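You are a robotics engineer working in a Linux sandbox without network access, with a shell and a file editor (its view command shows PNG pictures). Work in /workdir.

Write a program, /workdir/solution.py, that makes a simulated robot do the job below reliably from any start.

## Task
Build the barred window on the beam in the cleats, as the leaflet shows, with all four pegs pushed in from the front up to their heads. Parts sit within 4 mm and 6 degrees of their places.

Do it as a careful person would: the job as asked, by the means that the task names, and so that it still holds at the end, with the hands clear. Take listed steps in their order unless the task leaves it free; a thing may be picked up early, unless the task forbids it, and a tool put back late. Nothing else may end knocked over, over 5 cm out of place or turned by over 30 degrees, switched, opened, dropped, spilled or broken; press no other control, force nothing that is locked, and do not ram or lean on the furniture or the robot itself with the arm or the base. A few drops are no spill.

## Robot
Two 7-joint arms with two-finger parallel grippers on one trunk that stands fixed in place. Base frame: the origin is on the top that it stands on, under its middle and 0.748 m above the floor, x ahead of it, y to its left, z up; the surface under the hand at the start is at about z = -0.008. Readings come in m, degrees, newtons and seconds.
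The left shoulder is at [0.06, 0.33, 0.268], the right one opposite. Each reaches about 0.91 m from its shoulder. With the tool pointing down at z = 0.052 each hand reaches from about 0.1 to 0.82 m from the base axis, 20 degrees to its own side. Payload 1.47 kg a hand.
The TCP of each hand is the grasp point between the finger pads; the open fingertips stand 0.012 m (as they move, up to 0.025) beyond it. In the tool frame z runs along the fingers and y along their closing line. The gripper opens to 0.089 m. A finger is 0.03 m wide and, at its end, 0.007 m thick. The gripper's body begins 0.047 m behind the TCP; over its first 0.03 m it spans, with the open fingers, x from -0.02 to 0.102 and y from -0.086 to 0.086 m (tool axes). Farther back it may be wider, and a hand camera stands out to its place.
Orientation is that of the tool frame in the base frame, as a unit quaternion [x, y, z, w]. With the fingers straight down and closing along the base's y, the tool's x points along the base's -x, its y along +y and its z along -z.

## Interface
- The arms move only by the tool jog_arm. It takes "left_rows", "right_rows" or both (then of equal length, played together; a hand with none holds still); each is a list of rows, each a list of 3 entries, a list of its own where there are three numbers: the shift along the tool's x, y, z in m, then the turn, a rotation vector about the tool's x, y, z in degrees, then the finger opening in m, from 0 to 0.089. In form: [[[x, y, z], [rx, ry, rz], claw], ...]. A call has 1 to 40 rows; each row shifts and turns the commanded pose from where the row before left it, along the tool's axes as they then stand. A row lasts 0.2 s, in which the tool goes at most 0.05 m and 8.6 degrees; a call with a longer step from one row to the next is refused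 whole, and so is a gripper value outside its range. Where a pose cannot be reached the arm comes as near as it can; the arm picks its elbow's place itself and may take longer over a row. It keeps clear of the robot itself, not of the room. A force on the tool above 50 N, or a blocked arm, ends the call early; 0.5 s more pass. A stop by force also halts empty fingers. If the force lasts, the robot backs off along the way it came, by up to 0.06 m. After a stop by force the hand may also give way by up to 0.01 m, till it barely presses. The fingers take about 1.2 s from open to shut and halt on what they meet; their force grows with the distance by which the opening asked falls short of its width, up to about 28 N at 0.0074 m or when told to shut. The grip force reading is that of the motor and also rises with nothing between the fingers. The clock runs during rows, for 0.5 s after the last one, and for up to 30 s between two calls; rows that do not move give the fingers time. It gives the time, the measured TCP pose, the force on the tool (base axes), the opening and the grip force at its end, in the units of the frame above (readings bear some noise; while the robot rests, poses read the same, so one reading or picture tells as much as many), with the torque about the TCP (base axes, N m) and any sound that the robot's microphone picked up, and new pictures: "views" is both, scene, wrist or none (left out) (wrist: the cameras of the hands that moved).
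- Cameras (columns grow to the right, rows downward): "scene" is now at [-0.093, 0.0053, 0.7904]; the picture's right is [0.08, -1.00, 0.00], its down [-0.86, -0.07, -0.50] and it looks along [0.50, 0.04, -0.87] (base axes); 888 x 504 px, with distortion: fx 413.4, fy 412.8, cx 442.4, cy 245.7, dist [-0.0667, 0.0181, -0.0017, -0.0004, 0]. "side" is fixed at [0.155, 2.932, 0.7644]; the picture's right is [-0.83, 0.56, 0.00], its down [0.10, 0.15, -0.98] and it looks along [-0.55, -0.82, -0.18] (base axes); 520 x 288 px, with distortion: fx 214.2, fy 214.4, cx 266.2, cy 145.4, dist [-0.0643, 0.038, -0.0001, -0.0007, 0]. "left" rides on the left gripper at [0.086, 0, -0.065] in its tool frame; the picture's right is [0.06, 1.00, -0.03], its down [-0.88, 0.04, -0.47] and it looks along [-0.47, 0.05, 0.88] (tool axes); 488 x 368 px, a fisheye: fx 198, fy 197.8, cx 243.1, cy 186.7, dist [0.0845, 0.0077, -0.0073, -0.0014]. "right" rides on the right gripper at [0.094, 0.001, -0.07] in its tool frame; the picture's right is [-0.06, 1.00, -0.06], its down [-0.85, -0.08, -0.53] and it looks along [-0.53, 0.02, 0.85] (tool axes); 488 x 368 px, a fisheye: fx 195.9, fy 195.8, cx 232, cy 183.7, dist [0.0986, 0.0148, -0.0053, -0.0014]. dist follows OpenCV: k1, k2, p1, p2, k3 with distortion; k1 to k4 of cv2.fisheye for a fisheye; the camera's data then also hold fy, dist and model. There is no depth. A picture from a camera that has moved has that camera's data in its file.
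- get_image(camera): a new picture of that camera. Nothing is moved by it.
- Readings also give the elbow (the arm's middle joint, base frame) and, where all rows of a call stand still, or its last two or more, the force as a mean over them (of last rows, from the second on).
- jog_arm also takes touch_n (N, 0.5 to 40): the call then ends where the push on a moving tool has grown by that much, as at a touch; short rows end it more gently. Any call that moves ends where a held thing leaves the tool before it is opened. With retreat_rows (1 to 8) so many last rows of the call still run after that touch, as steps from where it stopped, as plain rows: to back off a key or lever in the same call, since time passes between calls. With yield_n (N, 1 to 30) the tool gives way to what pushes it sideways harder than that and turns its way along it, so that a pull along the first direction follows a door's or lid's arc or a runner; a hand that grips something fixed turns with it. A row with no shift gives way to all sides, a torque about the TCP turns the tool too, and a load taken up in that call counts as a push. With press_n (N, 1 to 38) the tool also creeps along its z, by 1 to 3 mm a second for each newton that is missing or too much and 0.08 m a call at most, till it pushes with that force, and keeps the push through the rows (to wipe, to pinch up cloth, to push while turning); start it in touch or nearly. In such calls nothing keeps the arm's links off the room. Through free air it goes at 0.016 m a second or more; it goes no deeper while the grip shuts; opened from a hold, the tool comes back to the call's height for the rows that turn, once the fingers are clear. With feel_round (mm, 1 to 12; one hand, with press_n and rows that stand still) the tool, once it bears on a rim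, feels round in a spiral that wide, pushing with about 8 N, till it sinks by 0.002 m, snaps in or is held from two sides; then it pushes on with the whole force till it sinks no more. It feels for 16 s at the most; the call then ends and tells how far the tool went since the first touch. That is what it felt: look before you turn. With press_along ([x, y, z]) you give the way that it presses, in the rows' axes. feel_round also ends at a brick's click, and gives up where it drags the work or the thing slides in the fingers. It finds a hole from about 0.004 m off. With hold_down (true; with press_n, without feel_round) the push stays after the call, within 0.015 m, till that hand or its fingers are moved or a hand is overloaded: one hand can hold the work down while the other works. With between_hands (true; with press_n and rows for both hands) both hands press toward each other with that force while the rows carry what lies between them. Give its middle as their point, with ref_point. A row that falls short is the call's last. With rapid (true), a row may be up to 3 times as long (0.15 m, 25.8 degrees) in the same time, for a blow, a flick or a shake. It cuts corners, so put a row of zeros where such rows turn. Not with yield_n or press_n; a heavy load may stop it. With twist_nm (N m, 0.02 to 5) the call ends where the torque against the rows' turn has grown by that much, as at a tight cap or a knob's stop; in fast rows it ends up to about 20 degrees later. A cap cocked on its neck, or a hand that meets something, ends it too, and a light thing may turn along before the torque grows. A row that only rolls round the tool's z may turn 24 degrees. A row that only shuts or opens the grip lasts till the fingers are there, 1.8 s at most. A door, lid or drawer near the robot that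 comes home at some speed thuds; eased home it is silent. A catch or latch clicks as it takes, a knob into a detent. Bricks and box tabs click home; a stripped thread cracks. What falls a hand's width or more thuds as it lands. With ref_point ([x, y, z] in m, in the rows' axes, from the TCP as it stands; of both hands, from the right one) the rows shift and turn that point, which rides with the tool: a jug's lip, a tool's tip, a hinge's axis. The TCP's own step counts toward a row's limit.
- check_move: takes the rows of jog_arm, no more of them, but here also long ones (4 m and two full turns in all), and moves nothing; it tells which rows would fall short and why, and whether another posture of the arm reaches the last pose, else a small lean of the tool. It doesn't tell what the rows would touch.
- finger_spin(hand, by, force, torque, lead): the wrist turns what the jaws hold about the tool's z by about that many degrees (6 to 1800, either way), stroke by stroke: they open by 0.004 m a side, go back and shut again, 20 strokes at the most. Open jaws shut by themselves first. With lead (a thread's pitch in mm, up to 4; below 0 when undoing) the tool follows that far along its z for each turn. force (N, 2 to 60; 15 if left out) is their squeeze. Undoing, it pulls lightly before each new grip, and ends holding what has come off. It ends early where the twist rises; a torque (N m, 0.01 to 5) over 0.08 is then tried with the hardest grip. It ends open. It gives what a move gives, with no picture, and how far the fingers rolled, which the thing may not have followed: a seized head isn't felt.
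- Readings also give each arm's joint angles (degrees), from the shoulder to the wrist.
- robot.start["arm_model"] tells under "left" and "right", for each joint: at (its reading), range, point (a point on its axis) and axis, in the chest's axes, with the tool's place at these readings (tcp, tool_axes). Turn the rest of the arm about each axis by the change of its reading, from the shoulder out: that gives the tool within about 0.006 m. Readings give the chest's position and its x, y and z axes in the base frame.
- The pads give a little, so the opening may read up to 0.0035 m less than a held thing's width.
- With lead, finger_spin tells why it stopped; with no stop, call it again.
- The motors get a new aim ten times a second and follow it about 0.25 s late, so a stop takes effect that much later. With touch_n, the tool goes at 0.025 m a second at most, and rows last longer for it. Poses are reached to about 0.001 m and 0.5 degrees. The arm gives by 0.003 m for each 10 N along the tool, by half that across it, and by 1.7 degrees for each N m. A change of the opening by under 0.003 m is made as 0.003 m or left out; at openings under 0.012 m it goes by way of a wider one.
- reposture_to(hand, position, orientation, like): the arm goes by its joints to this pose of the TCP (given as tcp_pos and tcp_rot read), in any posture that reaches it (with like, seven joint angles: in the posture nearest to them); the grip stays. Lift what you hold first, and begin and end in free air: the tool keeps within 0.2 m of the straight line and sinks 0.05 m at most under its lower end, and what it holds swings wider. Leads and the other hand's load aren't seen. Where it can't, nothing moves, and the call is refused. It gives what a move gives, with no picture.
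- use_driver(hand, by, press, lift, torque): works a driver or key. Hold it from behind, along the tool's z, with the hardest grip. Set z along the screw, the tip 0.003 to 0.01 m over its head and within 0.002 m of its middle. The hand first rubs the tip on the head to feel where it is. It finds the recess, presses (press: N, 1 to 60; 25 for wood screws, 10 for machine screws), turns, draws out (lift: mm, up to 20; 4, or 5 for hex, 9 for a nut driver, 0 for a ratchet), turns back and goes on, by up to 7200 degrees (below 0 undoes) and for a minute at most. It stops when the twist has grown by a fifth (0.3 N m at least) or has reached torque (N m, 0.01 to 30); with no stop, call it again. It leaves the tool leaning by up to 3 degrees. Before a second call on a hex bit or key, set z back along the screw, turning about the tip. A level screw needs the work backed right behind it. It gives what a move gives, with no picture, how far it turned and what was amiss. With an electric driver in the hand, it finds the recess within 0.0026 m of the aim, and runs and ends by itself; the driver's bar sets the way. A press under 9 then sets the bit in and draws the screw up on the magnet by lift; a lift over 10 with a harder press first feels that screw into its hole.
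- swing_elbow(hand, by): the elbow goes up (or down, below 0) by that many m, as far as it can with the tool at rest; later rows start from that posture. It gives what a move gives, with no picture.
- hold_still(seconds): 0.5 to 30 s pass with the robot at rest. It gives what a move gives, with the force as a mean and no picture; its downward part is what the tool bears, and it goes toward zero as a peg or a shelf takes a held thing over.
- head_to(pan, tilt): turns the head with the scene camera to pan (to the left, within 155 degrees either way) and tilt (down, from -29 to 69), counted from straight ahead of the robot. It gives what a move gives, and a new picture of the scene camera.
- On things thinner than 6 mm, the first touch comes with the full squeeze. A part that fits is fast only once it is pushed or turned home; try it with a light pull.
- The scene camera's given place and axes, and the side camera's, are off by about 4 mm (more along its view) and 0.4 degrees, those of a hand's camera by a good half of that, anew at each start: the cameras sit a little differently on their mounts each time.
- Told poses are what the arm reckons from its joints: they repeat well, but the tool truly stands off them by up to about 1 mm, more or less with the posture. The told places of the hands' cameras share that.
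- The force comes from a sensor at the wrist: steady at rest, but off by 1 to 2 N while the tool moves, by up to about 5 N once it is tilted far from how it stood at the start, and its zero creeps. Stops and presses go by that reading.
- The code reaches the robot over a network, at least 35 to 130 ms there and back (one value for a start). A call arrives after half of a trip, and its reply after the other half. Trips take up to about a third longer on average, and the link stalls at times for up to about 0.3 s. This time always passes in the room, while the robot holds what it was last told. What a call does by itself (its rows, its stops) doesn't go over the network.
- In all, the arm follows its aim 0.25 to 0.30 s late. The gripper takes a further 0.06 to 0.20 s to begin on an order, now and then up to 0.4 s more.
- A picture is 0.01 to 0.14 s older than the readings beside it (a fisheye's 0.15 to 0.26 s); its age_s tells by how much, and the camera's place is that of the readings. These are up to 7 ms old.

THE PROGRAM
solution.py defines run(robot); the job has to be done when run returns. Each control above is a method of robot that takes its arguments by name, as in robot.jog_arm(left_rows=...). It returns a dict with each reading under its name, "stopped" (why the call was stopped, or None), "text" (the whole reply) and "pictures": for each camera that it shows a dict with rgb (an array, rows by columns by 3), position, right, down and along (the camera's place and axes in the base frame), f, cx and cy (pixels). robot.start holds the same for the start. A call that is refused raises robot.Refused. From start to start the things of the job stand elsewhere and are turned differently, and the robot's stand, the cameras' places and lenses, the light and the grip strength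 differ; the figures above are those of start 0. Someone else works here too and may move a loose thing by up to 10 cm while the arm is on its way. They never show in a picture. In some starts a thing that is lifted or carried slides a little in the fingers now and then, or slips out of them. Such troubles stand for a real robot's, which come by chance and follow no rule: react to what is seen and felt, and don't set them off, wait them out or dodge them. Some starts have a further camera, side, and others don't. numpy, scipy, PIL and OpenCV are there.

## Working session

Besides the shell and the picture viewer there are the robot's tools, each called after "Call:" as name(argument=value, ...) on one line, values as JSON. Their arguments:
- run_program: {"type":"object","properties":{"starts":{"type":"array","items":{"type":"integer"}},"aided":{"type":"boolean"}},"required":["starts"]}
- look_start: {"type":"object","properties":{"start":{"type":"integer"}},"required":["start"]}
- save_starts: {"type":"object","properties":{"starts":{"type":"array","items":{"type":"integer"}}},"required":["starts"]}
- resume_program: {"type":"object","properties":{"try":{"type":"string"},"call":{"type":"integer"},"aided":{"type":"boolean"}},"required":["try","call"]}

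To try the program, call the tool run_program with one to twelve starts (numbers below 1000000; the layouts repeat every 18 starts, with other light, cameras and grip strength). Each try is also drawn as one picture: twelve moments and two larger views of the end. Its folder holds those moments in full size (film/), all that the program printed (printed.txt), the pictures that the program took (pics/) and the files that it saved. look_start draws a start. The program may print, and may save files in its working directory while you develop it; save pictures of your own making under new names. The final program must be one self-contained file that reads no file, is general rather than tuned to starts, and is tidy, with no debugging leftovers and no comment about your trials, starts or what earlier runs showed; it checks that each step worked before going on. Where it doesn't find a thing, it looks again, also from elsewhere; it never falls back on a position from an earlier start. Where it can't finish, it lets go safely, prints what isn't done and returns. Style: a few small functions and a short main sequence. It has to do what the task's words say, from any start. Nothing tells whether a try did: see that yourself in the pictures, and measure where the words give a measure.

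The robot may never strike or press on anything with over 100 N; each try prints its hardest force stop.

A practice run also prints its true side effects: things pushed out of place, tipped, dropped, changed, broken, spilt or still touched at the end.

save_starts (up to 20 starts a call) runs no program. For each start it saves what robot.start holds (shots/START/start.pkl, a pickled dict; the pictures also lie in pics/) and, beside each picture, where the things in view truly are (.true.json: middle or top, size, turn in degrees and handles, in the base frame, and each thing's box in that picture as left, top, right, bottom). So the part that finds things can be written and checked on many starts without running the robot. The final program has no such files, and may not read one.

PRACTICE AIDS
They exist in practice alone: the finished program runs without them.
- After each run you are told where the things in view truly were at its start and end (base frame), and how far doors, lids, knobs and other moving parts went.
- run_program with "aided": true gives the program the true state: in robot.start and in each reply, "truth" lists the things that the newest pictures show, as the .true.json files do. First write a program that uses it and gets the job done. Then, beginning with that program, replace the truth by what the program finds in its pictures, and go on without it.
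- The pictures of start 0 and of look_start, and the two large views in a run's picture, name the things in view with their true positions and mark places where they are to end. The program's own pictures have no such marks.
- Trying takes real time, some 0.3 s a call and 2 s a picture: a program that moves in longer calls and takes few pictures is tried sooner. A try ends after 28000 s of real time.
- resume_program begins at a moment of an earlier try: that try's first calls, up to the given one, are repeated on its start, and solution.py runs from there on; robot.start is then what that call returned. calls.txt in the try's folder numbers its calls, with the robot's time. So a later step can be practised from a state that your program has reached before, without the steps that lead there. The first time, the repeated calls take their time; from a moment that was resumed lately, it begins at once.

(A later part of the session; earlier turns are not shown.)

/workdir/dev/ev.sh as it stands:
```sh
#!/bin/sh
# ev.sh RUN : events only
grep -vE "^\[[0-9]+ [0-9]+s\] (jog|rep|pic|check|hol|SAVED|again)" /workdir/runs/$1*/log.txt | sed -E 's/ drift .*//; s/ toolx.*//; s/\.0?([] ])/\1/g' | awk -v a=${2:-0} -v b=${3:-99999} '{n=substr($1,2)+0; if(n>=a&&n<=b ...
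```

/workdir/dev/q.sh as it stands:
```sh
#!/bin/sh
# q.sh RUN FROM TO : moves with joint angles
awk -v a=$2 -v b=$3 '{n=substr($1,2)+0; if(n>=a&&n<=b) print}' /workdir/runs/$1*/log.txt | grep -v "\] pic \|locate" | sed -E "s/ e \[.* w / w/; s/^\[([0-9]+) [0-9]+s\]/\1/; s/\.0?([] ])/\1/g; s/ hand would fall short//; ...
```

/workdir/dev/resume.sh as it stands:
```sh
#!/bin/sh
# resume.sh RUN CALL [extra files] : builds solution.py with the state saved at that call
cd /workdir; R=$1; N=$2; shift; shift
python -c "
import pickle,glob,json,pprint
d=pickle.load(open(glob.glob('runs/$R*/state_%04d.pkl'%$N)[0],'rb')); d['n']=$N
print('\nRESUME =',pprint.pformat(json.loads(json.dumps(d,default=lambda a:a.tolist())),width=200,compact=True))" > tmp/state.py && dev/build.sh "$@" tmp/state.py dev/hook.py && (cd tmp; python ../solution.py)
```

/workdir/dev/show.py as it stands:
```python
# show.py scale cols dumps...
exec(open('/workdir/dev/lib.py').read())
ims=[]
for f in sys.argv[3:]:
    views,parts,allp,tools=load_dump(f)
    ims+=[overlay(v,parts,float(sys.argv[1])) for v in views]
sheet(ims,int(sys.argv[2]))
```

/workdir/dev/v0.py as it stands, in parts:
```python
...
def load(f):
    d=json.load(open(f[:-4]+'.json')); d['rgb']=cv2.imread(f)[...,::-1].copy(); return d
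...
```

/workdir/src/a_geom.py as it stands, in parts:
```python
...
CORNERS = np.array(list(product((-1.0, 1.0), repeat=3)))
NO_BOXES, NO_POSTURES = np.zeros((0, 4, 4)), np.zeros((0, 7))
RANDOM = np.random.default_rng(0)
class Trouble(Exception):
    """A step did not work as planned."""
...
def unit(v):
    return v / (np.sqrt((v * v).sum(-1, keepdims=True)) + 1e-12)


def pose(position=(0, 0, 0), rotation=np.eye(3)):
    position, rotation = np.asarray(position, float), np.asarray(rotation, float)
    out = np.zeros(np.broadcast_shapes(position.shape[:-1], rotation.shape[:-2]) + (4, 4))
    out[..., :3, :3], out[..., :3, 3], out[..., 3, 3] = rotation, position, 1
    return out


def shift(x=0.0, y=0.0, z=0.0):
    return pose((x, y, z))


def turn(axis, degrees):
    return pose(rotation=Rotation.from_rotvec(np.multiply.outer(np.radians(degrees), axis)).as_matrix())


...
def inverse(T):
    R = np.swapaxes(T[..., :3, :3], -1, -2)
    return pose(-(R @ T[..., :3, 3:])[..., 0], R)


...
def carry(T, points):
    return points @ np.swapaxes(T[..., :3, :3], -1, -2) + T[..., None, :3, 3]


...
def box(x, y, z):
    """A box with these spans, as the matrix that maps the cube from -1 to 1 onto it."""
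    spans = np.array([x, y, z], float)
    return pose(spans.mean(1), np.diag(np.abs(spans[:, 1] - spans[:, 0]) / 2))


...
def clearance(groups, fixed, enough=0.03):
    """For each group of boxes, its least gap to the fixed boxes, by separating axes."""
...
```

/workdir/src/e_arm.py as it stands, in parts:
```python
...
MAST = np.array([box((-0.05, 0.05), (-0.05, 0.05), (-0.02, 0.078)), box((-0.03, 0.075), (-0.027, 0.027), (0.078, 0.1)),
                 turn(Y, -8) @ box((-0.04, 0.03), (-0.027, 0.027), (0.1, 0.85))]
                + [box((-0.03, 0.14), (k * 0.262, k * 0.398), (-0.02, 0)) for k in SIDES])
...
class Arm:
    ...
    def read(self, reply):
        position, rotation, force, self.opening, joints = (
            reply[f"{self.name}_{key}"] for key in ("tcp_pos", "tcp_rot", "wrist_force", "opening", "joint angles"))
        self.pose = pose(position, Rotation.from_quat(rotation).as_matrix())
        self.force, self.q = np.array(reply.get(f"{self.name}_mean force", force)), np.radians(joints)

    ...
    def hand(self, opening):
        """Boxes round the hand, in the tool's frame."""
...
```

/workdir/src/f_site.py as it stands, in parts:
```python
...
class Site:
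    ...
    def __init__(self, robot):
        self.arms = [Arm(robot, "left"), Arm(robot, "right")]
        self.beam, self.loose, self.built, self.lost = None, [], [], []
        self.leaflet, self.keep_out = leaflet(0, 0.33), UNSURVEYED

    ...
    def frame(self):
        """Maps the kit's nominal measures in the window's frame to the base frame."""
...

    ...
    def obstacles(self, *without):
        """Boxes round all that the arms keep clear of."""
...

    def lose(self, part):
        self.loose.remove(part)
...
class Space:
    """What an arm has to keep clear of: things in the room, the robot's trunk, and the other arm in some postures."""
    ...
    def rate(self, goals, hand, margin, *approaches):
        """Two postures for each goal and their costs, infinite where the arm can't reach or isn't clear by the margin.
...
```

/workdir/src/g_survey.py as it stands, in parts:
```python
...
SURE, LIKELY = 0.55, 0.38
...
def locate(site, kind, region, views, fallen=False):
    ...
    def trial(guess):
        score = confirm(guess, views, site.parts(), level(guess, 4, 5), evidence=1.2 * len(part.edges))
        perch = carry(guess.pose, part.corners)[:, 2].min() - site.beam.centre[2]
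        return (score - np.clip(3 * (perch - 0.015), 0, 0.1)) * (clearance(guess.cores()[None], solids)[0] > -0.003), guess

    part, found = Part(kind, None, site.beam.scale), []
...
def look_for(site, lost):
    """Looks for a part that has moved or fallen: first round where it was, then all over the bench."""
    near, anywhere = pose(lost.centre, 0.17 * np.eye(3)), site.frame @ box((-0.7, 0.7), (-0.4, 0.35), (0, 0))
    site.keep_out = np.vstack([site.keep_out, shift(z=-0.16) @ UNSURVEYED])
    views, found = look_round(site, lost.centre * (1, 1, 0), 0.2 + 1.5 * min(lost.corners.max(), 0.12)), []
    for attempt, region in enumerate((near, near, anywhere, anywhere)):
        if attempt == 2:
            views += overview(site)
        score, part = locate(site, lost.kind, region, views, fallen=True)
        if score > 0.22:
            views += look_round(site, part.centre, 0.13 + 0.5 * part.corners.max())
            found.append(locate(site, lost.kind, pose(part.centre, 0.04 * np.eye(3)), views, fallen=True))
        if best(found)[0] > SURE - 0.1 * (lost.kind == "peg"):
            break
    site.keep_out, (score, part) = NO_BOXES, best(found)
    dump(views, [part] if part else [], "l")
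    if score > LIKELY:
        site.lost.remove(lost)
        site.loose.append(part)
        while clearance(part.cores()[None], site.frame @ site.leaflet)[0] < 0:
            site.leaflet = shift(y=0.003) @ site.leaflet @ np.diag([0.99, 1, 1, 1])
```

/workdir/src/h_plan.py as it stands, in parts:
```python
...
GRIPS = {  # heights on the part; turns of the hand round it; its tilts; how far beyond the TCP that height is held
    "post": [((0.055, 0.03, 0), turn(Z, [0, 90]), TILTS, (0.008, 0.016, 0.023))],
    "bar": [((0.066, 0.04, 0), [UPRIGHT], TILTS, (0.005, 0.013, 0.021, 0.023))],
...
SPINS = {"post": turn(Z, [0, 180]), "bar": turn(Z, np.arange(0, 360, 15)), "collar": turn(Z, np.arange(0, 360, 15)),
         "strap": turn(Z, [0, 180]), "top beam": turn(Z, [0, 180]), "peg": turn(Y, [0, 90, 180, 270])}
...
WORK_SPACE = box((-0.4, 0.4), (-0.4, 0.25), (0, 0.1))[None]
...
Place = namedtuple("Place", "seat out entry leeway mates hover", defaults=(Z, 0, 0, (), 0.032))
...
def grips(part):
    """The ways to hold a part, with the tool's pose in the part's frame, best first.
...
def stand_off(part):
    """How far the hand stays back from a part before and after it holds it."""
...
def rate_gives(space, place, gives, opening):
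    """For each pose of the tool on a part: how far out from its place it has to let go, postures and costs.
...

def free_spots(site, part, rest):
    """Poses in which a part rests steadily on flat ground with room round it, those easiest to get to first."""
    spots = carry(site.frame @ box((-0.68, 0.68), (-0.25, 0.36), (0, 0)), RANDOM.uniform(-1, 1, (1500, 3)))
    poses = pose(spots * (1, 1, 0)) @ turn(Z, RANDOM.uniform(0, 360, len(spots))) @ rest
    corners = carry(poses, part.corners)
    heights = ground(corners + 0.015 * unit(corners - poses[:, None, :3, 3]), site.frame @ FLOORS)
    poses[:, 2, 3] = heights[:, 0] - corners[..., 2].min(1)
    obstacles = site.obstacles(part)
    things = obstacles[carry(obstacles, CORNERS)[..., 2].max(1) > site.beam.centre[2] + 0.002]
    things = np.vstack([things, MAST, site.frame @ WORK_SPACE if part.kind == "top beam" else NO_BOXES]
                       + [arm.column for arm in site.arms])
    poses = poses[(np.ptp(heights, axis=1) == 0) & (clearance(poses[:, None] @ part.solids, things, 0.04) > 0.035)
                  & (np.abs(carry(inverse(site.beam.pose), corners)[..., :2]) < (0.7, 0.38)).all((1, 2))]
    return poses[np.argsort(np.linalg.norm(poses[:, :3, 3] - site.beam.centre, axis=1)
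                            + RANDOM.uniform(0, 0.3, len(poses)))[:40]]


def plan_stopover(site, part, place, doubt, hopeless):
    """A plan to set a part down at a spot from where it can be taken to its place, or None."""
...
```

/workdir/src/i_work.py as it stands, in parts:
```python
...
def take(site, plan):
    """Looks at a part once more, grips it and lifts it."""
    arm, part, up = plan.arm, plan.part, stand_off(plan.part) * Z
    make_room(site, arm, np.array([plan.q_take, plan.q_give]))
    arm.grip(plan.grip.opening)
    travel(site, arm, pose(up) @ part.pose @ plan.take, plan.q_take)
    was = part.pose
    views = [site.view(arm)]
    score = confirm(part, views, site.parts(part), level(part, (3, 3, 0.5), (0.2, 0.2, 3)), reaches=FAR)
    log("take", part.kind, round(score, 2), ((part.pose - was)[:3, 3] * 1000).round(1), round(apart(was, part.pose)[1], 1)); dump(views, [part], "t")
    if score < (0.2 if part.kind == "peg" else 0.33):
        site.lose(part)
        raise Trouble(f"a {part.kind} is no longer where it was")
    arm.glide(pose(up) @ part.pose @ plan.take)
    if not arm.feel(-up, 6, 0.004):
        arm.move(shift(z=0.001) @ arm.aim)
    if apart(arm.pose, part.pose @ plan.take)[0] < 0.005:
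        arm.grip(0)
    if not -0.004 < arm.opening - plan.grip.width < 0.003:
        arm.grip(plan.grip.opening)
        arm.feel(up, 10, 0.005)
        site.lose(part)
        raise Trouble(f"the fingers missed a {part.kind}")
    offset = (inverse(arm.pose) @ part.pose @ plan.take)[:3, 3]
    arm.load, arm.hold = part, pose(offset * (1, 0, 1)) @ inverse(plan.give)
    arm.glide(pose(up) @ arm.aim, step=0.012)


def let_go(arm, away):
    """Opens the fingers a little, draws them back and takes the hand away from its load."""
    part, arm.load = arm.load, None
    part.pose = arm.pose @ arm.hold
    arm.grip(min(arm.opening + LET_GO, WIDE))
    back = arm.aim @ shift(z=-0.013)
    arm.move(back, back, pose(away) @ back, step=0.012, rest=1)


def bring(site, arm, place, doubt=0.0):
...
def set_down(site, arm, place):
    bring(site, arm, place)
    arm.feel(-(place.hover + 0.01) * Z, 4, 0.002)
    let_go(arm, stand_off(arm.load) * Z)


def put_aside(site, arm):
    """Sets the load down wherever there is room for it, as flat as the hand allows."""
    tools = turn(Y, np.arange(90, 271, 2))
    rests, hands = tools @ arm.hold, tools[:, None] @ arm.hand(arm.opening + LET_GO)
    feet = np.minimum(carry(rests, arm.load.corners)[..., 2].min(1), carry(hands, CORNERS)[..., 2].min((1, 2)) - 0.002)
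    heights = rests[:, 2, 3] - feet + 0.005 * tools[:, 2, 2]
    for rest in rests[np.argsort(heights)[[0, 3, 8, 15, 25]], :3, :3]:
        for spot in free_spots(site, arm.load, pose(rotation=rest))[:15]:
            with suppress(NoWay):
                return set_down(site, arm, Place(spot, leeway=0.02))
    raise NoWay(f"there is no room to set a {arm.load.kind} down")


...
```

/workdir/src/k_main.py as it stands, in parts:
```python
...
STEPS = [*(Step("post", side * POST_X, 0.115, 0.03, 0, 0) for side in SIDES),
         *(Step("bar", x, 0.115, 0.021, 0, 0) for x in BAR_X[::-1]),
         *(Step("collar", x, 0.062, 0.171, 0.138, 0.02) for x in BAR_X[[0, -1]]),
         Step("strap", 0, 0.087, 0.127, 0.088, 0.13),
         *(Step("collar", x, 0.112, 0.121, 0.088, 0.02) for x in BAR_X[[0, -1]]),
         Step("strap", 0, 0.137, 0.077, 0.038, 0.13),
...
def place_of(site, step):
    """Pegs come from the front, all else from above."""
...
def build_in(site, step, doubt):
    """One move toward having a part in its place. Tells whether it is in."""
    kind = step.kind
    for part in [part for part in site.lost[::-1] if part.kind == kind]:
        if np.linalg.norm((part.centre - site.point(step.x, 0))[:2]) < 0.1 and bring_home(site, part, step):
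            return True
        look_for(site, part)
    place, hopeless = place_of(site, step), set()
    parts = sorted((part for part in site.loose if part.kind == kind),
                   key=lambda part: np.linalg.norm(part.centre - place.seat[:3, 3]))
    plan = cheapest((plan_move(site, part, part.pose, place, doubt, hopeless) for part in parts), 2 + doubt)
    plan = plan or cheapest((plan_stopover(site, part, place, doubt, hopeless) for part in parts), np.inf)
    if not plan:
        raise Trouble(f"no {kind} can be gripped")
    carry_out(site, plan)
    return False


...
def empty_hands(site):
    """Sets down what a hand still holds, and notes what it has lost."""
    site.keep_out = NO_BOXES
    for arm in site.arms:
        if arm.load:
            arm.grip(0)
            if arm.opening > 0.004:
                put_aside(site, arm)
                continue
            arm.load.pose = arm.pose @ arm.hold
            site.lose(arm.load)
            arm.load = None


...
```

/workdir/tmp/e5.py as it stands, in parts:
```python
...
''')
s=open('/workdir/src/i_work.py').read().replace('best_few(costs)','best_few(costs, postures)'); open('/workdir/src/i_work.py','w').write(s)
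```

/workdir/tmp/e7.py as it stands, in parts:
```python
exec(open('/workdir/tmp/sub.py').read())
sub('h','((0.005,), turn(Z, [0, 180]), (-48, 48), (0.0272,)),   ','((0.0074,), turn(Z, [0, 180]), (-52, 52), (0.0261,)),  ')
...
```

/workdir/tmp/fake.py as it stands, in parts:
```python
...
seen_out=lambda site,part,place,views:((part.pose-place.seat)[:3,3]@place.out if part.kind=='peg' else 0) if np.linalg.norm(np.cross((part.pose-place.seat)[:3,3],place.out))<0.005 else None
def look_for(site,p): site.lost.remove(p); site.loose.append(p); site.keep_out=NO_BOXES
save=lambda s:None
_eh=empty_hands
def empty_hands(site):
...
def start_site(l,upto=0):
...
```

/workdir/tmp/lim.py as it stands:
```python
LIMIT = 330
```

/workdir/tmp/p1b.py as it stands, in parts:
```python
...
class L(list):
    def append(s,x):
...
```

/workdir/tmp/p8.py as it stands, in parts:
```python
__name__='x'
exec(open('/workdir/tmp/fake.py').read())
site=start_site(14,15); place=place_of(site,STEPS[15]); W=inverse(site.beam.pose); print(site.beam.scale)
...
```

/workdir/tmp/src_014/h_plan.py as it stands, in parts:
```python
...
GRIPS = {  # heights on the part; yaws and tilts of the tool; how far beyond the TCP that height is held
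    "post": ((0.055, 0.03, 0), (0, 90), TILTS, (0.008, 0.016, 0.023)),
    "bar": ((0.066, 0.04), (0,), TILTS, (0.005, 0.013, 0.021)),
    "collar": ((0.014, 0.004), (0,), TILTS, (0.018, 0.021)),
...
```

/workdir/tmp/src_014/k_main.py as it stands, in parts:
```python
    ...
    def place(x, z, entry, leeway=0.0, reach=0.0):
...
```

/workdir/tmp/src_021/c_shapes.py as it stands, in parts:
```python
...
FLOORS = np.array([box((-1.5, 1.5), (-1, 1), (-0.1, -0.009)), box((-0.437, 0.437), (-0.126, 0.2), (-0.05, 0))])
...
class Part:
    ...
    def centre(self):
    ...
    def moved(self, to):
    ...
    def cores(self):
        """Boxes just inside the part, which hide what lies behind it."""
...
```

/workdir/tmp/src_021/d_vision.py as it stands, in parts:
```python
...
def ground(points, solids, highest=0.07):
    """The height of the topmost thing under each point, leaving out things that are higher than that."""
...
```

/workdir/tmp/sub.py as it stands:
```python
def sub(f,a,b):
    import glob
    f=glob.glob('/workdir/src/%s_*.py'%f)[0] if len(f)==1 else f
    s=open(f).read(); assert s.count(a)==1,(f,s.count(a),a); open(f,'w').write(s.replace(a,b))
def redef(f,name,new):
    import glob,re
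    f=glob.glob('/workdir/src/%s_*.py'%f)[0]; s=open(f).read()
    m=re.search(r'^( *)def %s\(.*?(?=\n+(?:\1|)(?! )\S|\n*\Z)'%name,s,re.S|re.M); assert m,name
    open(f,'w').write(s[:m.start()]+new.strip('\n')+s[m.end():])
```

```bash
cd /workdir && export OMP_NUM_THREADS=1; pkill -f tmp/fake.py; cat > tmp/e8.py <<'E'
exec(open('/workdir/tmp/sub.py').read())
redef('h','free_spots','''
def free_spots(site, part, rest):
    """Poses in which a part rests on flat ground with room round it, those easiest to get at first."""
    spots = carry(site.frame @ box((-0.68, 0.68), (-0.25, 0.36), (0, 0)), RANDOM.uniform(-1, 1, (1500, 3)))
    poses = pose(spots * (1, 1, 0)) @ turn(Z, RANDOM.uniform(0, 360, len(spots))) @ rest
    corners = carry(poses, part.corners)
    heights = ground(corners + 0.015 * unit(corners - poses[:, None, :3, 3]), site.frame @ FLOORS)
    poses[:, 2, 3] = heights[:, 0] - corners[..., 2].min(1)
    things = np.vstack([site.obstacles(part), site.frame @ WORK_SPACE if part.kind == "top beam" else NO_BOXES]
                       + [arm.column for arm in site.arms])
    tops, boxes = carry(things, CORNERS)[..., 2].max(1) - site.beam.centre[2], poses[:, None] @ part.solids
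    reach = np.min([np.linalg.norm((spots - arm.chain.shoulder)[:, :2], axis=1) for arm in site.arms], 0)
    costs = (0.5 * np.linalg.norm(spots - site.beam.centre, axis=1) + np.abs(reach - 0.38)
             - 2 * clearance(boxes, things[tops > 0.07], 0.12) + RANDOM.uniform(0, 0.4, len(poses)))
    free = ((np.ptp(heights, axis=1) == 0) & (clearance(boxes, things[tops > 0.002], 0.04) > 0.035)
            & (np.abs(carry(inverse(site.beam.pose), corners)[..., :2]) < (0.7, 0.38)).all((1, 2)))
    return poses[free][np.argsort(costs[free])[:40]]
''')
sub('i','''    heights = rests[:, 2, 3] - feet + 0.005 * tools[:, 2, 2]''','''    heights = carry(rests, arm.load.corners)[..., 2].mean(1) - feet + 0.005 * tools[:, 2, 2]''')
sub('i','''                return set_down(site, arm, Place(spot, leeway=0.02))''','''                return site.lose(set_down(site, arm, Place(spot, leeway=0.02)))''')
sub('i','''    let_go(arm, stand_off(arm.load) * Z)''','''    return let_go(arm, stand_off(arm.load) * Z)''')
sub('i','''step=0.012, rest=1)
''','''step=0.012, rest=1)
    return part
''')
sub('i','takes the hand away from its load."""','takes the hand away from its load. Gives that part."""')
sub('i','''                site.lose(arm.load)
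                return let_go(arm, stand_off(arm.load) * place.out)''','''                return site.lose(let_go(arm, stand_off(arm.load) * place.out))''')
sub('/workdir/tmp/fake.py','def look_for(site,p): site.lost','''def look_for(site,p):
    if p.kind=='peg': p.pose=shift(*p.centre[:2],ground(p.centre,site.frame@FLOORS)+.0076)@turn(Z,np.degrees(np.arctan2(-p.pose[0,1],p.pose[1,1])))
    site.lost''')
E
python tmp/e8.py; cat > tmp/p9.py <<'E'
__name__='x'
exec(open('/workdir/tmp/fake.py').read())
def whyplan(site,part,place):
    W=inverse(site.beam.pose); print(part.kind,part.centre.round(3),'axis',part.pose[:3,2].round(2))
    for arm in site.arms:
        sp=Space(site,arm,site.obstacles(part)); T={};G={}
        for g in grips(part):
            t=round(np.degrees(np.arctan2(g.tool[2,0],-g.tool[2,2])))
            if T.get(t,99)<9 and G.get(t,99)<9 or clearance((g.tool@arm.hand(g.opening)[:4])[None],part.solids)[0]<.003: continue
            s=SPINS[part.kind]; P=part.pose@np.vstack([s,turn(X,180)@s])@g.tool
            T[t]=min(T.get(t,np.inf),sp.rate(P,arm.hand(g.opening),.0005,shift(z=stand_off(part))@P)[1].min()); G[t]=min(G.get(t,np.inf),rate_gives(sp,place,s@g.tool,g.width)[2].min())
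        print(' ',arm.name,'take',{k:round(v) for k,v in sorted(T.items()) if v<99},'give',{k:round(v) for k,v in sorted(G.items()) if v<99})
if len(sys.argv)<2:
  site=start_site(15); cs=[p for p in site.loose if p.kind=='collar']; site.loose.sort(key=lambda p:p.kind=='collar' and abs(p.pose[2,2])<.5)
  for step in STEPS[:11]:
    p=[p for p in site.loose if p.kind==step.kind][0]; site.loose.remove(p); site.built.append(p.moved(place_of(site,step).seat))
  for p in cs:
    if abs(p.pose[2,2])<.5: whyplan(site,p,place_of(site,STEPS[12]))
  site=start_site(6)
  for p in site.loose:
    if p.kind=='post': whyplan(site,p,place_of(site,STEPS[1]))
E
python tmp/p9.py | sed 's/: /:/g'
```

```text
collar [ 0.252 -0.395 -0.002] axis [-0.21 -0.98 -0.  ]
  left take {} give {-90:2, -75:1, -60:1, -45:1, -30:1, -15:1, 0:1, 15:1, 30:1, 45:1, 60:1, 75:1, 90:3}
  right take {-90:2, 90:2} give {-90:2, -75:1, -60:1, -45:1, -30:1, -15:1, 0:1, 15:1, 30:1, 45:1, 60:1, 75:1, 90:3}
collar [ 0.14  -0.337  0.012] axis [-0.01  1.    0.  ]
  left take {} give {-90:2, -75:1, -60:1, -45:1, -30:1, -15:1, 0:1, 15:1, 30:1, 45:1, 60:1, 75:1, 90:3}
  right take {} give {-90:2, -75:1, -60:1, -45:1, -30:1, -15:1, 0:1, 15:1, 30:1, 45:1, 60:1, 75:1, 90:2}
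post [ 0.168 -0.125  0.102] axis [0.   0.01 1.  ]
  left take {-90:2, -75:2, -60:1, -45:0, -30:0, -15:0, 0:0, 15:0, 30:0, 45:0, 60:1, 75:1, 90:0} give {-90:1, -75:0, -60:0, -45:0, -30:0, -15:0, 0:0, 15:0, 30:0, 45:0, 60:0, 75:0, 90:1}
  right take {-90:1, -75:1, -60:0, -45:0, -30:0, -15:0, 0:1, 15:0, 30:0, 45:0, 60:0, 75:1, 90:1} give {-90:2, -75:1, -60:1, -45:1, -30:0, -15:0, 0:0, 15:0, 30:2, 45:1, 60:2, 75:1, 90:1}
post [ 0.24  -0.257  0.017] axis [-0.55 -0.83  0.  ]
  left take {} give {-90:1, -75:0, -60:0, -45:0, -30:0, -15:0, 0:0, 15:0, 30:0, 45:0, 60:0, 75:0, 90:1}
  right take {} give {-90:2, -75:0, -60:0, -45:0, -30:0, -15:0, 0:0, 15:0, 30:0, 45:0, 60:0, 75:0, 90:1}
```

```bash
cd /workdir && export OMP_NUM_THREADS=1; cat > tmp/top.py <<'E'
def top(site,extra=NO_BOXES,out='/workdir/tmp/m.png',k=900):
    im=np.full((int(.85*k),int(1.6*k),3),255,np.uint8); px=lambda p:np.int32(np.c_[(.8-p[:,1])*k,(.75-p[:,0])*k])
    B=np.vstack([site.obstacles()]+[a.column for a in site.arms])
    for b,c in [(b,None) for b in sorted(carry(B,CORNERS),key=lambda c:c[:,2].max())]+[(b,(0,0,255)) for b in carry(extra,CORNERS)]:
        cv2.polylines(im,[cv2.convexHull(px(b))],True,c or ((0,0,0) if b[:,2].max()>.07 else (0,150,0)),1)
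    cv2.imwrite(out,im); return im
E
python - <<'E'
__name__='x'
exec(open('/workdir/tmp/fake.py').read()); exec(open('/workdir/tmp/top.py').read())
site=start_site(6); im=top(site)[250:720,700:1200]
s=cv2.imread('/workdir/shots/6/pics/000_scene.png'); s=cv2.resize(s[200:435,440:690],None,fx=2,fy=2,interpolation=cv2.INTER_CUBIC)
cv2.imwrite('/workdir/tmp/m.png',np.hstack([im,s]))
E
```

```text
(no output)
```

View /workdir/tmp/m.png

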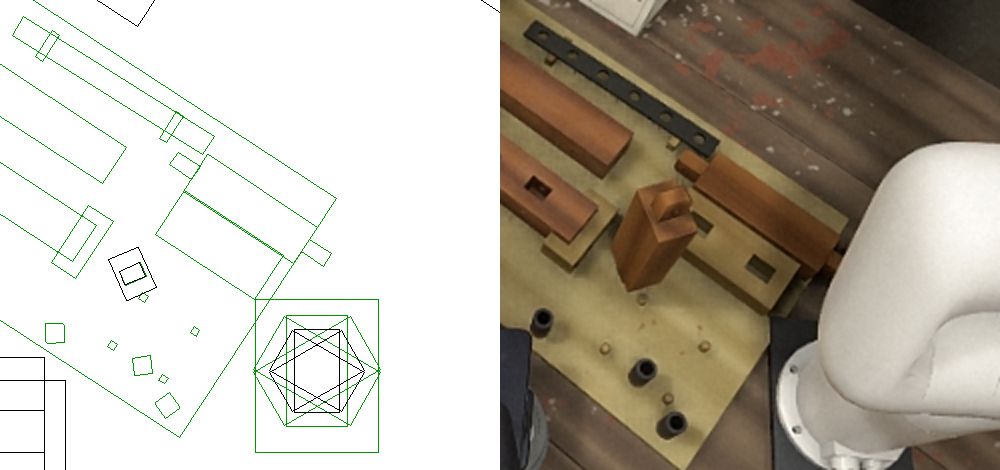

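```bash
cd /workdir && export OMP_NUM_THREADS=1; cat > tmp/e9.py <<'E'
exec(open('/workdir/tmp/sub.py').read())
sub('h','''TILTS, (0.008, 0.016, 0.023))],''','''TILTS, (0.008, 0.016, 0.023)),
             ((0,), turn(Z, [0, 90]), (-90, 90), (0.03, 0.0335, 0.035))],                       # where it lies against a rack''')
sub('f','self.beam, self.loose, self.built, self.lost = None, [], [], []','self.beam, self.loose, self.built, self.lost, self.doubted = None, [], [], [], []')
redef('f','lose','''
    def lose(self, part, doubted=False):
        """Notes that a part has to be looked for. A doubted one may never have been where it was believed to be."""
        self.loose.remove(part)
        self.lost.append(part)
        self.doubted += [part] * doubted
''')
s=open('/workdir/src/i_work.py').read(); assert s.count('        site.lose(part)\n')==2; open('/workdir/src/i_work.py','w').write(s.replace('        site.lose(part)\n','        site.lose(part, doubted=True)\n'))
sub('g','''        return (score - np.clip(3 * (perch - 0.015), 0, 0.1)) * (clearance(guess.cores()[None], solids)[0] > -0.003), guess
''','''        if any(clearance(guess.boxes()[None], old.boxes())[0] < 0 for old in site.doubted if old.kind == kind):
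            score *= 0.8
        free = clearance(guess.cores()[None], np.vstack([solids, shift(z=0.02) @ MAST]))[0] > -0.003
        return (score - np.clip(3 * (perch - 0.015), 0, 0.1)) * free, guess
''')
sub('g','''    if score > LIKELY:
        site.lost.remove''','''    if score > 0.8 * LIKELY:
        site.lost.remove''')
sub('k','''    if not plan:
        raise Trouble(f"no {kind}''','''    if not plan:
        for part in parts:
            site.lose(part, doubted=True)
        raise Trouble(f"no {kind}''')
E
python tmp/e9.py; (timeout 3000 python tmp/fake.py 1 2 4 5 6 16 17 15 > tmp/o1.txt 2>&1 &); echo "LIMIT=500" > tmp/lim.py; dev/resume.sh 021_start40 781 tmp/lim.py
```

```text
1891 solution.py
```

Call:
resume_program(try="021_start40", call=781)

```text
start 40: the program ran to its end; ended at 1725 s after 306 calls; force stops 0; side effects: pressed on wall right with the arm or base; picture: runs/026_start40/film.png
truly, at the start (base frame, m): teak window post middle [0.369, -0.144, 0.1], turned 141.0 degrees; teak window post middle [0.403, -0.265, 0.019], turned 101.0 degrees; grey window bar middle [0.304, 0.475, 0.096], turned -36.0 degrees; grey window bar middle [0.364, 0.467, 0.096], turned 44.0 degrees; grey window bar middle [0.424, 0.458, 0.096], turned 57.0 degrees; grey window bar middle [0.294, 0.41, 0.096], turned 47.0 degrees; grey window bar middle [0.355, 0.402, 0.096], turned 176.0 degrees; grey window bar middle [0.415, 0.393, 0.096], turned 103.0 degrees; black bar collar middle [0.236, -0.091, 0.023], turned 63.0 degrees; black bar collar middle [0.2, 0.004, 0.023], turned -71.0 degrees; black tie strap middle [0.487, 0.236, 0.018], turned -94.0 degrees; black bar collar middle [0.169, -0.229, 0.023], turned -145.0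 degrees; black bar collar middle [0.047, -0.208, 0.014], turned 71.0 degrees; black tie strap middle [0.446, -0.054, 0.018], turned 88.0 degrees; teak top beam middle [0.4, 0.109, 0.021], turned 80.0 degrees; bamboo peg middle [0.255, 0.212, 0.01], turned -87.0 degrees
truly, at the end (base frame, m): teak window post middle [0.335, 0.262, 0.11], turned -98.0 degrees; teak window post middle [0.291, -0.044, 0.11], turned -98.0 degrees; grey window bar middle [0.327, 0.207, 0.109], turned -93.0 degrees; grey window bar middle [0.316, 0.129, 0.109], turned -29.0 degrees; grey window bar middle [0.321, 0.169, 0.109], turned 8.0 degrees; grey window bar middle [0.304, 0.051, 0.109], turned 44.0 degrees; grey window bar middle [0.299, 0.011, 0.109], turned 127.0 degrees; grey window bar middle [0.31, 0.09, 0.109], turned 91.0 degrees; black bar collar middle [0.298, 0.011, 0.107], turned 94.0 degrees; black bar collar middle [0.327, 0.209, 0.06], turned -115.0 degrees; black tie strap middle [0.313, 0.109, 0.084], turned -99.0 degrees; black bar collar middle [0.298, 0.01, 0.06], turned -153.0 degrees; black bar collar middle [0.047, -0.208, 0.014], turned 71.0 degrees; black tie strap middle [0.314, 0.11, 0.112], turned 82.0 degrees; teak top beam middle [0.313, 0.11, 0.217], turned 82.0 degrees; bamboo peg middle [0.204, -0.062, 0.008], turned -179.0 degrees
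globals().get("LIMIT", 700): raise RuntimeError("no progress")
                                                                             ^^^^^^^^^^^^^^^^^^^^^^^^^^^^^^^^^
RuntimeError: no progress

built 15 calls 1083 robot 1725s real 513s cpu 113s
```

```bash
cd /workdir && dev/ev.sh 021_start40 576 740 | cut -c1-110; echo; dev/ev.sh 026_start40 | grep -v "goto\|locate" | cut -c1-120 | head -50; grep -i "wall" runs/021_start40/printed.txt runs/026_start40/printed.txt | head -3
```

```text
[576 924s] SEEN strap 0.79 [-0.4 0.1 -0.2] [0.3 0 0.2]
[576 924s] PLAN collar left cost 1.9 from [0.352 -0.218 0.012] to [-0.101 -0 0.105] tilts 33 30
[582 949s] take collar 0.65 [-0.4 -0.2 -0.6] 0.4
[611 972s] sight collar 0.76 [] dhold [0.3 1.2 -2.1] [0.4 0.8 -0.3]
[614 974s] sight collar 0.69 [] dhold [-0.3 -0.2 -0.2] [0.3 -0 -0.1]
[617 983s] out 67.5 of 113 goal 72 15
[628 995s] SEEN collar 0.8 [-0.5 0.4 0.4] [-0.9 0.2 -0]
[628 995s] PLAN collar left cost 2.4 from [0.21 -0.048 0.02] to [0.101 -0 0.105] tilts 15 15
[637 1018s] take collar 0.62 [1 0.9 0] 0.3
[650 1034s] sight collar 0.7 [] dhold [2.6 -0.8 -1.8] [-0.3 -4 0.1]
[653 1037s] sight collar 0.68 [] dhold [-3.7 -0 0] [-1 5.9 0.2]
[661 1050s] sight collar 0.69 [] dhold [1.8 0.3 0.3] [0.5 -1.9 -0.2]
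[664 1053s] sight collar 0.62 [] dhold [0.3 -0.1 -0.1] [-0.3 -0.3 -0]
[667 1065s] out 31.1 of 113 goal 33 16
[678 1078s] SEEN collar 0.78 [0.5 0.6 0.5] [-0.9 0.3 -0.1]
[678 1078s] PLAN strap right cost 1.6 from [0.143 0.155 0.016] to [0 0 0.128] tilts 0 0
[687 1094s] take strap 0.89 [-0.4 0 0] 0.1
[696 1107s] TROUBLE there is no place for the hand
[705 1128s] PLAN strap right cost 2.5 from [0.448 0.113 -0.004] to [0 0 0.128] tilts 0 0
[709 1131s] take strap 0.84 [0.1 0.2 -0.7] 0.1
[725 1156s] sight strap 0.86 [] dhold [0.2 -0.1 0.3] [-0.7 0 -0]
[728 1160s] sight strap 0.86 [] dhold [-0.1 -1.5 -0.6] [0.7 0 0]
[731 1172s] out 1 of 72 goal 3 15
[737 1182s] SEEN strap 0.85 [0.2 0.7 -0.1] [-0.3 0 0.1]
[737 1182s] PLAN top beam left cost 0.6 from [-0.477 -0.062 0.01] to [0 -0 0.197] tilts 0 0

[784 1218s] PLAN peg right cost 5.2 from [-0.089 -0.094 0.006] to [-0.155 -0.031 0.022] tilts 14 12
[796 1240s] take peg 0.44 [2.2 0.1 0.2] 0.3
[807 1250s] NOWAY right [77 43 -2 86 -13 50 -88] [0.005 0.015]
[807 1250s] TROUBLE the peg can't be brought to its place as it is held
[808 1252s] NOWAY right [50 62 2 53 7 66 77] [0.004 0.03]
[849 1322s] PLAN peg left cost 6.3 from [0.08 -0.092 0.007] to [-0.155 -0.031 0.022] tilts 12 12
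[861 1346s] take peg 0.42 [0.1 0.2 0.1] 1.2
[872 1354s] NOWAY left [52 -12 -22 163 151 -19 49] [0.03 0.014]
[879 1357s] NOWAY left [51 -12 -21 163 153 -19 47] [0.03 0.014]
[879 1357s] TROUBLE the peg can't be brought to its place as it is held
[907 1413s] PLAN peg right cost 6.9 from [-0.052 -0.088 0.006] to [-0.155 -0.031 0.022] tilts 12 12
[916 1437s] take peg 0.37 [1.9 -1.6 -0.2] 0.4
[929 1447s] NOWAY right [76 43 -2 86 -13 50 -89] [0.03 0.015]
[929 1447s] TROUBLE the peg can't be brought to its place as it is held
[964 1499s] PLAN peg right cost 7.8 from [-0.014 0.111 0.008] to [-0.155 -0.031 0.022] tilts 7 12
[970 1524s] take peg 0.64 [0.5 -1 -0.2] 0.9
[983 1536s] NOWAY right [76 43 -2 86 -13 50 -89] [0.03 0.015]
[983 1536s] TROUBLE the peg can't be brought to its place as it is held
[1011 1596s] PLAN peg left cost 9.1 from [0.16 0.109 0.007] to [-0.155 -0.031 0.022] tilts 7 12
[1017 1617s] take peg 0.46 [-0.1 1.2 -0.2] 1.1
[1029 1625s] NOWAY left [52 -11 -22 163 152 -19 48] [0.03 0.015]
[1037 1628s] NOWAY left [50 -11 -21 163 153 -18 47] [0.03 0.015]
[1037 1628s] TROUBLE the peg can't be brought to its place as it is held
[1081 1707s] PLAN peg right cost 9.7 from [0.163 -0.087 0.007] to [-0.155 -0.031 0.022] tilts 9 12
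[1083 1725s] Traceback (most recent call last): File "solution.py", line 1888, in run try: _run(spy) ~~~~^^^^^ File "sol
```

```bash
cd /workdir && ls runs/026_start40/film runs/021_start40/film | tr '\n' ' '; dev/q.sh 026_start40 796 808 170; dev/q.sh 026_start40 866 879 200 | cut -c1-200 | head -12; python dev/show.py 1 4 runs/021_start40/c_0737.pkl runs/026_start40/t_0796.pkl runs/026_start40/t_0916.pkl
```

```text
runs/021_start40/film: 00_0s.png 01_55s.png 02_93s.png 03_188s.png 04_267s.png 05_421s.png 06_578s.png 07_841s.png 08_987s.png 09_1217s.png 10_1425s.png 11_1746s.png  runs/026_start40/film: 00_0s.png 01_55s.png 02_93s.png 03_188s.png 04_267s.png 05_421s.png 06_578s.png 07_841s.png 08_986s.png 09_1214s.png 10_1423s.png 11_1725s.png 796 take peg 0.44 [2.2 0.1 0.2] 0.3
797 jog right 1 p [-87.6 -102.4 61.6] t14 w28.1 q [76 28 1 109 -21 41 -89] ['hardest press of base, trunk or arm so far: 167 N']
798 jog right 9 {'touch_n': 6} p [-87.1 -102.7 28.4] t13 w28.1 q [76 32 0 109 -22 37 -88] ['hardest press of base, trunk or arm so far: 167 N']
799 jog right 1 p [-87.4 -102.4 29.1] t14 w15.2 q [76 32 0 109 -22 37 -88] ['hardest press of base, trunk or arm so far: 167 N']
800 jog right 3 p [-87.8 -102.5 61.5] t14 w14.7 q [75 28 2 109 -21 41 -90] ['hardest press of base, trunk or arm so far: 167 N']
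800 goto left 0.2 0 192 132
802 jog left 1 p [-482 -271.6 366.6] t0 w54.5 q [31 -82 -35 117 -50 131 -173] ['hardest press of base, trunk or arm so far: 167 N']
803 rep left 0 p [-417.8 -467.4 365.9] t0 w54.5 q [-9 -82 -35 116 -50 132 -172] ['hardest press of base, trunk or arm so far: 167 N']
805 jog left 3 p [-418.1 -467 366.1] t0 w54.5 q [-8 -82 -35 116 -50 132 -172] ['hardest press of base, trunk or arm so far: 167 N']
806 check right ["right: row 3, 4 (row 3: meet the robot's body; short by 0.015 m and 2 degrees; no clear posture; it does with the tool turned by [-9.0, 12.0, -2] degree
807 check right ["right: row 4, 5 (row 4: meet the robot's body; short by 0.013 m and 2 degrees; no clear posture; it does with the tool turned by [-9.0, 12.0, -2] degree
807 NOWAY right [77 43 -2 86 -13 50 -88] [0.005 0.015]
807 TROUBLE the peg can't be brought to its place as it is held
808 jog right 1 p [-87.8 -102.5 61.4] t14 w14.7 q [75 28 2 109 -21 41 -90] ['hardest press of base, trunk or arm so far: 167 N']
808 goto left 0.2 0 166 130
808 NOWAY right [50 62 2 53 7 66 77] [0.004 0.03]
808 goto left 0.2 0 192 169
867 jog left 7 p [80.3 -103.2 378.3] t12 w14.7 q [67 -34 4 125 -9 85 -113] ['hardest press of base, trunk or arm so far: 167 N']
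867 rep REFUSED it found no way there; nothing moved
868 check left ["left: row 10 (row 10: meet the robot's body; short by 0.19 m and 0 degrees; no clear posture; it does with the tool turned by [-9.0, 12.0, -2] degrees about the base axes)"]
869 check left ["left: row 13 (row 13: meet the robot's body; short by 0.192 m and 0 degrees; no clear posture; it does with the tool turned by [-9.0, 12.0, -2] degrees about the base axes)"]
870 check left ["left: row 14 (row 14: meet the robot's body; short by 0.202 m and 0 degrees; no clear posture; it does with the tool turned by [-9.0, 12.0, -2] degrees about the base axes)"]
871 check left ["left: row 16 (row 16: meet the robot's body; short by 0.185 m and 0 degrees; no clear posture; it does with the tool turned by [-9.0, 12.0, -2] degrees about the base axes)"]
872 check left ["left: row 17 (row 17: meet the robot's body; short by 0.198 m and 0 degrees; no clear posture; it does with the tool turned by [-9.0, 12.0, -2] degrees about the base axes)"]
872 NOWAY left [52 -12 -22 163 151 -19 49] [0.03 0.014]
874 jog left 1 p [80.3 -103 378.2] t12 w14.7 q [67 -34 4 125 -9 85 -113] ['hardest press of base, trunk or arm so far: 167 N']
874 rep REFUSED it found no way there; nothing moved
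875 check left ["left: row 10 (row 10: meet the robot's body; short by 0.19 m and 0 degrees; no clear posture; it does with the tool turned by [-9.0, 12.0, -2] degrees about the base axes)"]
876 check left ["left: row 13 (row 13: meet the robot's body; short by 0.189 m and 0 degrees; no clear posture; it does with the tool turned by [-9.0, 12.0, -2] degrees about the base axes)"]
```

View /workdir/tmp/m.png

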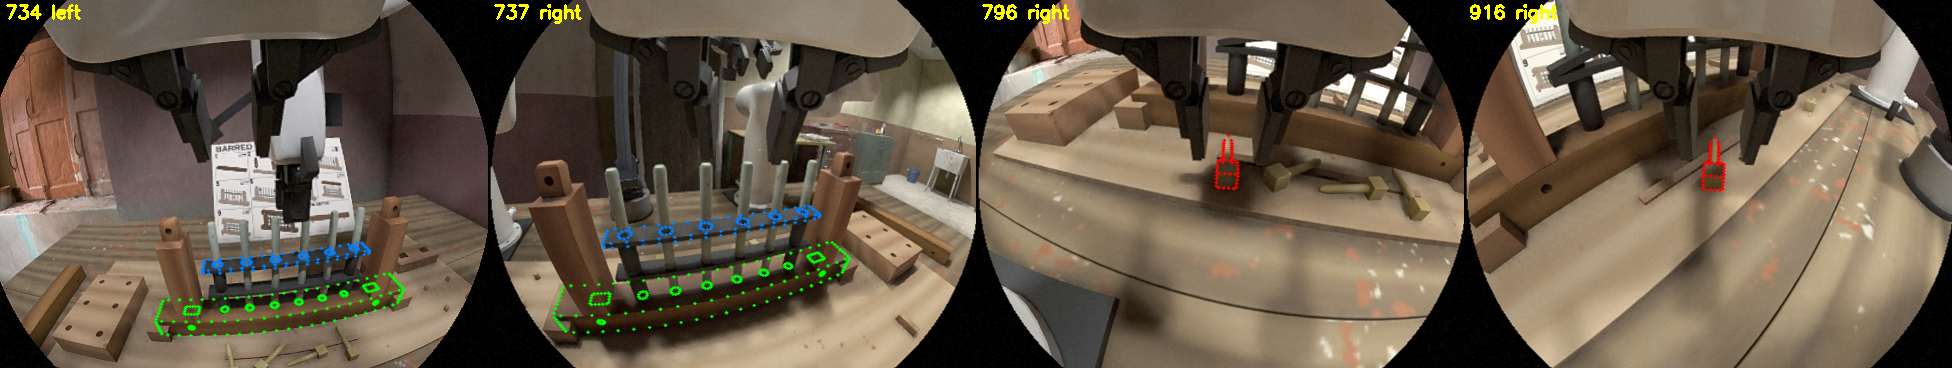

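```bash
cd /workdir && grep -l "hardest press" runs/02*/log.txt; for f in $(grep -l "hardest press" runs/021*/log.txt); do grep -m1 "hardest press" $f | cut -c1-330; done; cat runs/021*/log.txt runs/026*/log.txt | grep " check " | sed -E 's/.*\(row [0-9]+: //; s/[-0-9.]+/N/g' | cut -c1-150 | sort | uniq -c | sort -rn | head -12; cut -c1-900 tmp/o1.txt | sed 's/NOWAY /N/g'
```

```text
runs/022_start1/log.txt
runs/026_start40/log.txt
     79 the arm would meet the robot's body; short by N m and N degrees; no clear posture reaches the last pose from here; it does with the tool turned by [N,
     43 the arm is stretched; short by N m and N degrees; no clear posture reaches the last pose from here; it does with the tool turned by [N, N, N] degrees 
     27 the arm would meet the other arm; short by N m and N degrees; another posture of the arm reaches the last pose)']
     20 the arm would meet the robot's body; short by N m and N degrees; another posture of the arm reaches the last pose)"]
     11 the arm would meet the other arm; short by N m and N degrees; no clear posture reaches the last pose from here; it does with the tool turned by [N, N,
     11 [N Ns] check right ['every row is in reach']
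      7 the arm is stretched; short by N m and N degrees; another posture of the arm reaches the last pose)']
      3 joint N, N at its end (N is at the shoulder); short by N m and N degrees; another posture of the arm reaches the last pose)']
      2 joint N at its end (N is at the shoulder); short by N m and N degrees; another posture of the arm reaches the last pose)']
      1 joint N, N at its end (N is at the shoulder); short by N m and N degrees; no clear posture reaches the last pose from here; it does with the tool turn
      1 [N Ns] check left ['every row is in reach']
1 n=19: | 3ba L0.5(0,0) Nright | 8co R1.6(1,0)x Nleft | 15pe L10.3(26,25,g2.2)stop L8.1(13,12)stop L7.5(2,0)stop L7.1(1,0)stop !no peg can be gripped L5.3(52,52,g1.3)xx Nrightxxxxxxxxx | 16pe L5.3(52,52,g1.3) poorview7.6 Nleft 159s
2 n=19: | 2ba L1.8(1,0)stop L0.6(1,0) STOP | 16pe L2.8(21,20)xxx Nleft !the peg can't be brought to its place as it is held L3.8(20,20)x FAIL 89s
4 n=19: | 2ba L1.8(0,0)stop L0.4(1,0) Nright | 15pe R5.1(14,12)xxxxxxx FAIL | 16pe R7.4(0,0)stop R6.8(6,0)stop Nright !there is no free way L8.5(6,0)stop Nleft Nleft !the peg can't be brought to its place as it is held L7.4(52,52,g1.3)x Nleft NO WATCHER NO WATCHER NO WATCHER Nleftx | 17pe R2.5(12,12) Nright !the peg can't be brought to its place as it is held L2.8(0,0) | 18pe !no peg can be gripped R2.0(0,0) 162s
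5 n=19: | 2ba L2.1(15,15)stop L0.5(0,0) STOP | 4ba L0.2(0,0)x | 5ba L0.3(0,0) Nrightxxxxx Nright | 12co R5.3(7,90,g1.1) | 13st R2.4(6,0) Nleft Nleft Nleft Nleft | 16pe L2.7(20,20) Nleft !the peg can't be brought to its place as it is held L4.3(12,12) | 18pe R3.0(0,0) 217s
6 n=19: | 0po L0.1(0,0)x | 1po L4.7(0,0,g1.9)stop L2.3(30,60) | 16pe R3.3(12,12) Nleftx Nleft | 17pe L2.8(1,0)xxxx | 18pe L2.8(12,12) rxx Nright rx 128s
16 n=19: | 2ba R1.7(0,0)stop Nright Nright Nright !the top beam can't be brought to its place as it is held Nright Nright Nright R0.3(2,0) | 7ba L0.2(1,0) Nright | 14to R1.1(0,0) Nright !there is no free way R1.3(0,0) | 15pe L4.2(20,20) Nright Nrightxxx Nrightxxxxxxx | 16pe R4.2(51,52,g1.3) Nleft Nleft Nleft Nleftxxx | 17pe R3.9(13,12)xxx | 18pe R5.4(26,25,g2.2) 154s
17 n=19: | 15pe L4.9(50,52,g1.3)xxx Nright | 16pe R3.1(13,12)xxx Nleft | 17pe L3.6(12,12) Nleft !there is no free way L4.0(12,12) | 18pe R2.9(17,12) Nright !there is no free way L3.8(12,12) Nleft !there is no free way R3.9(1,0) rx rx rx rx rx 156s
15 n=19: | 6ba L0.2(1,0) Nright | 11co R4.6(1,90) | 12co !no collar can be gripped !no collar can be gripped !no collar can be gripped FAIL | 15pe R2.4(20,20)xxxxxxx Nright !the peg can't be brought to its place as it is held L3.7(12,12)xxxxxx Nrightxxxxxx Nright STOP Nright Nright Nright Nright | 16pe L2.5(20,20) Nright Nright Nright Nrightxx | 17pe L1.8(0,0)xxx | 18pe R1.8(0,0)x 214s
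```

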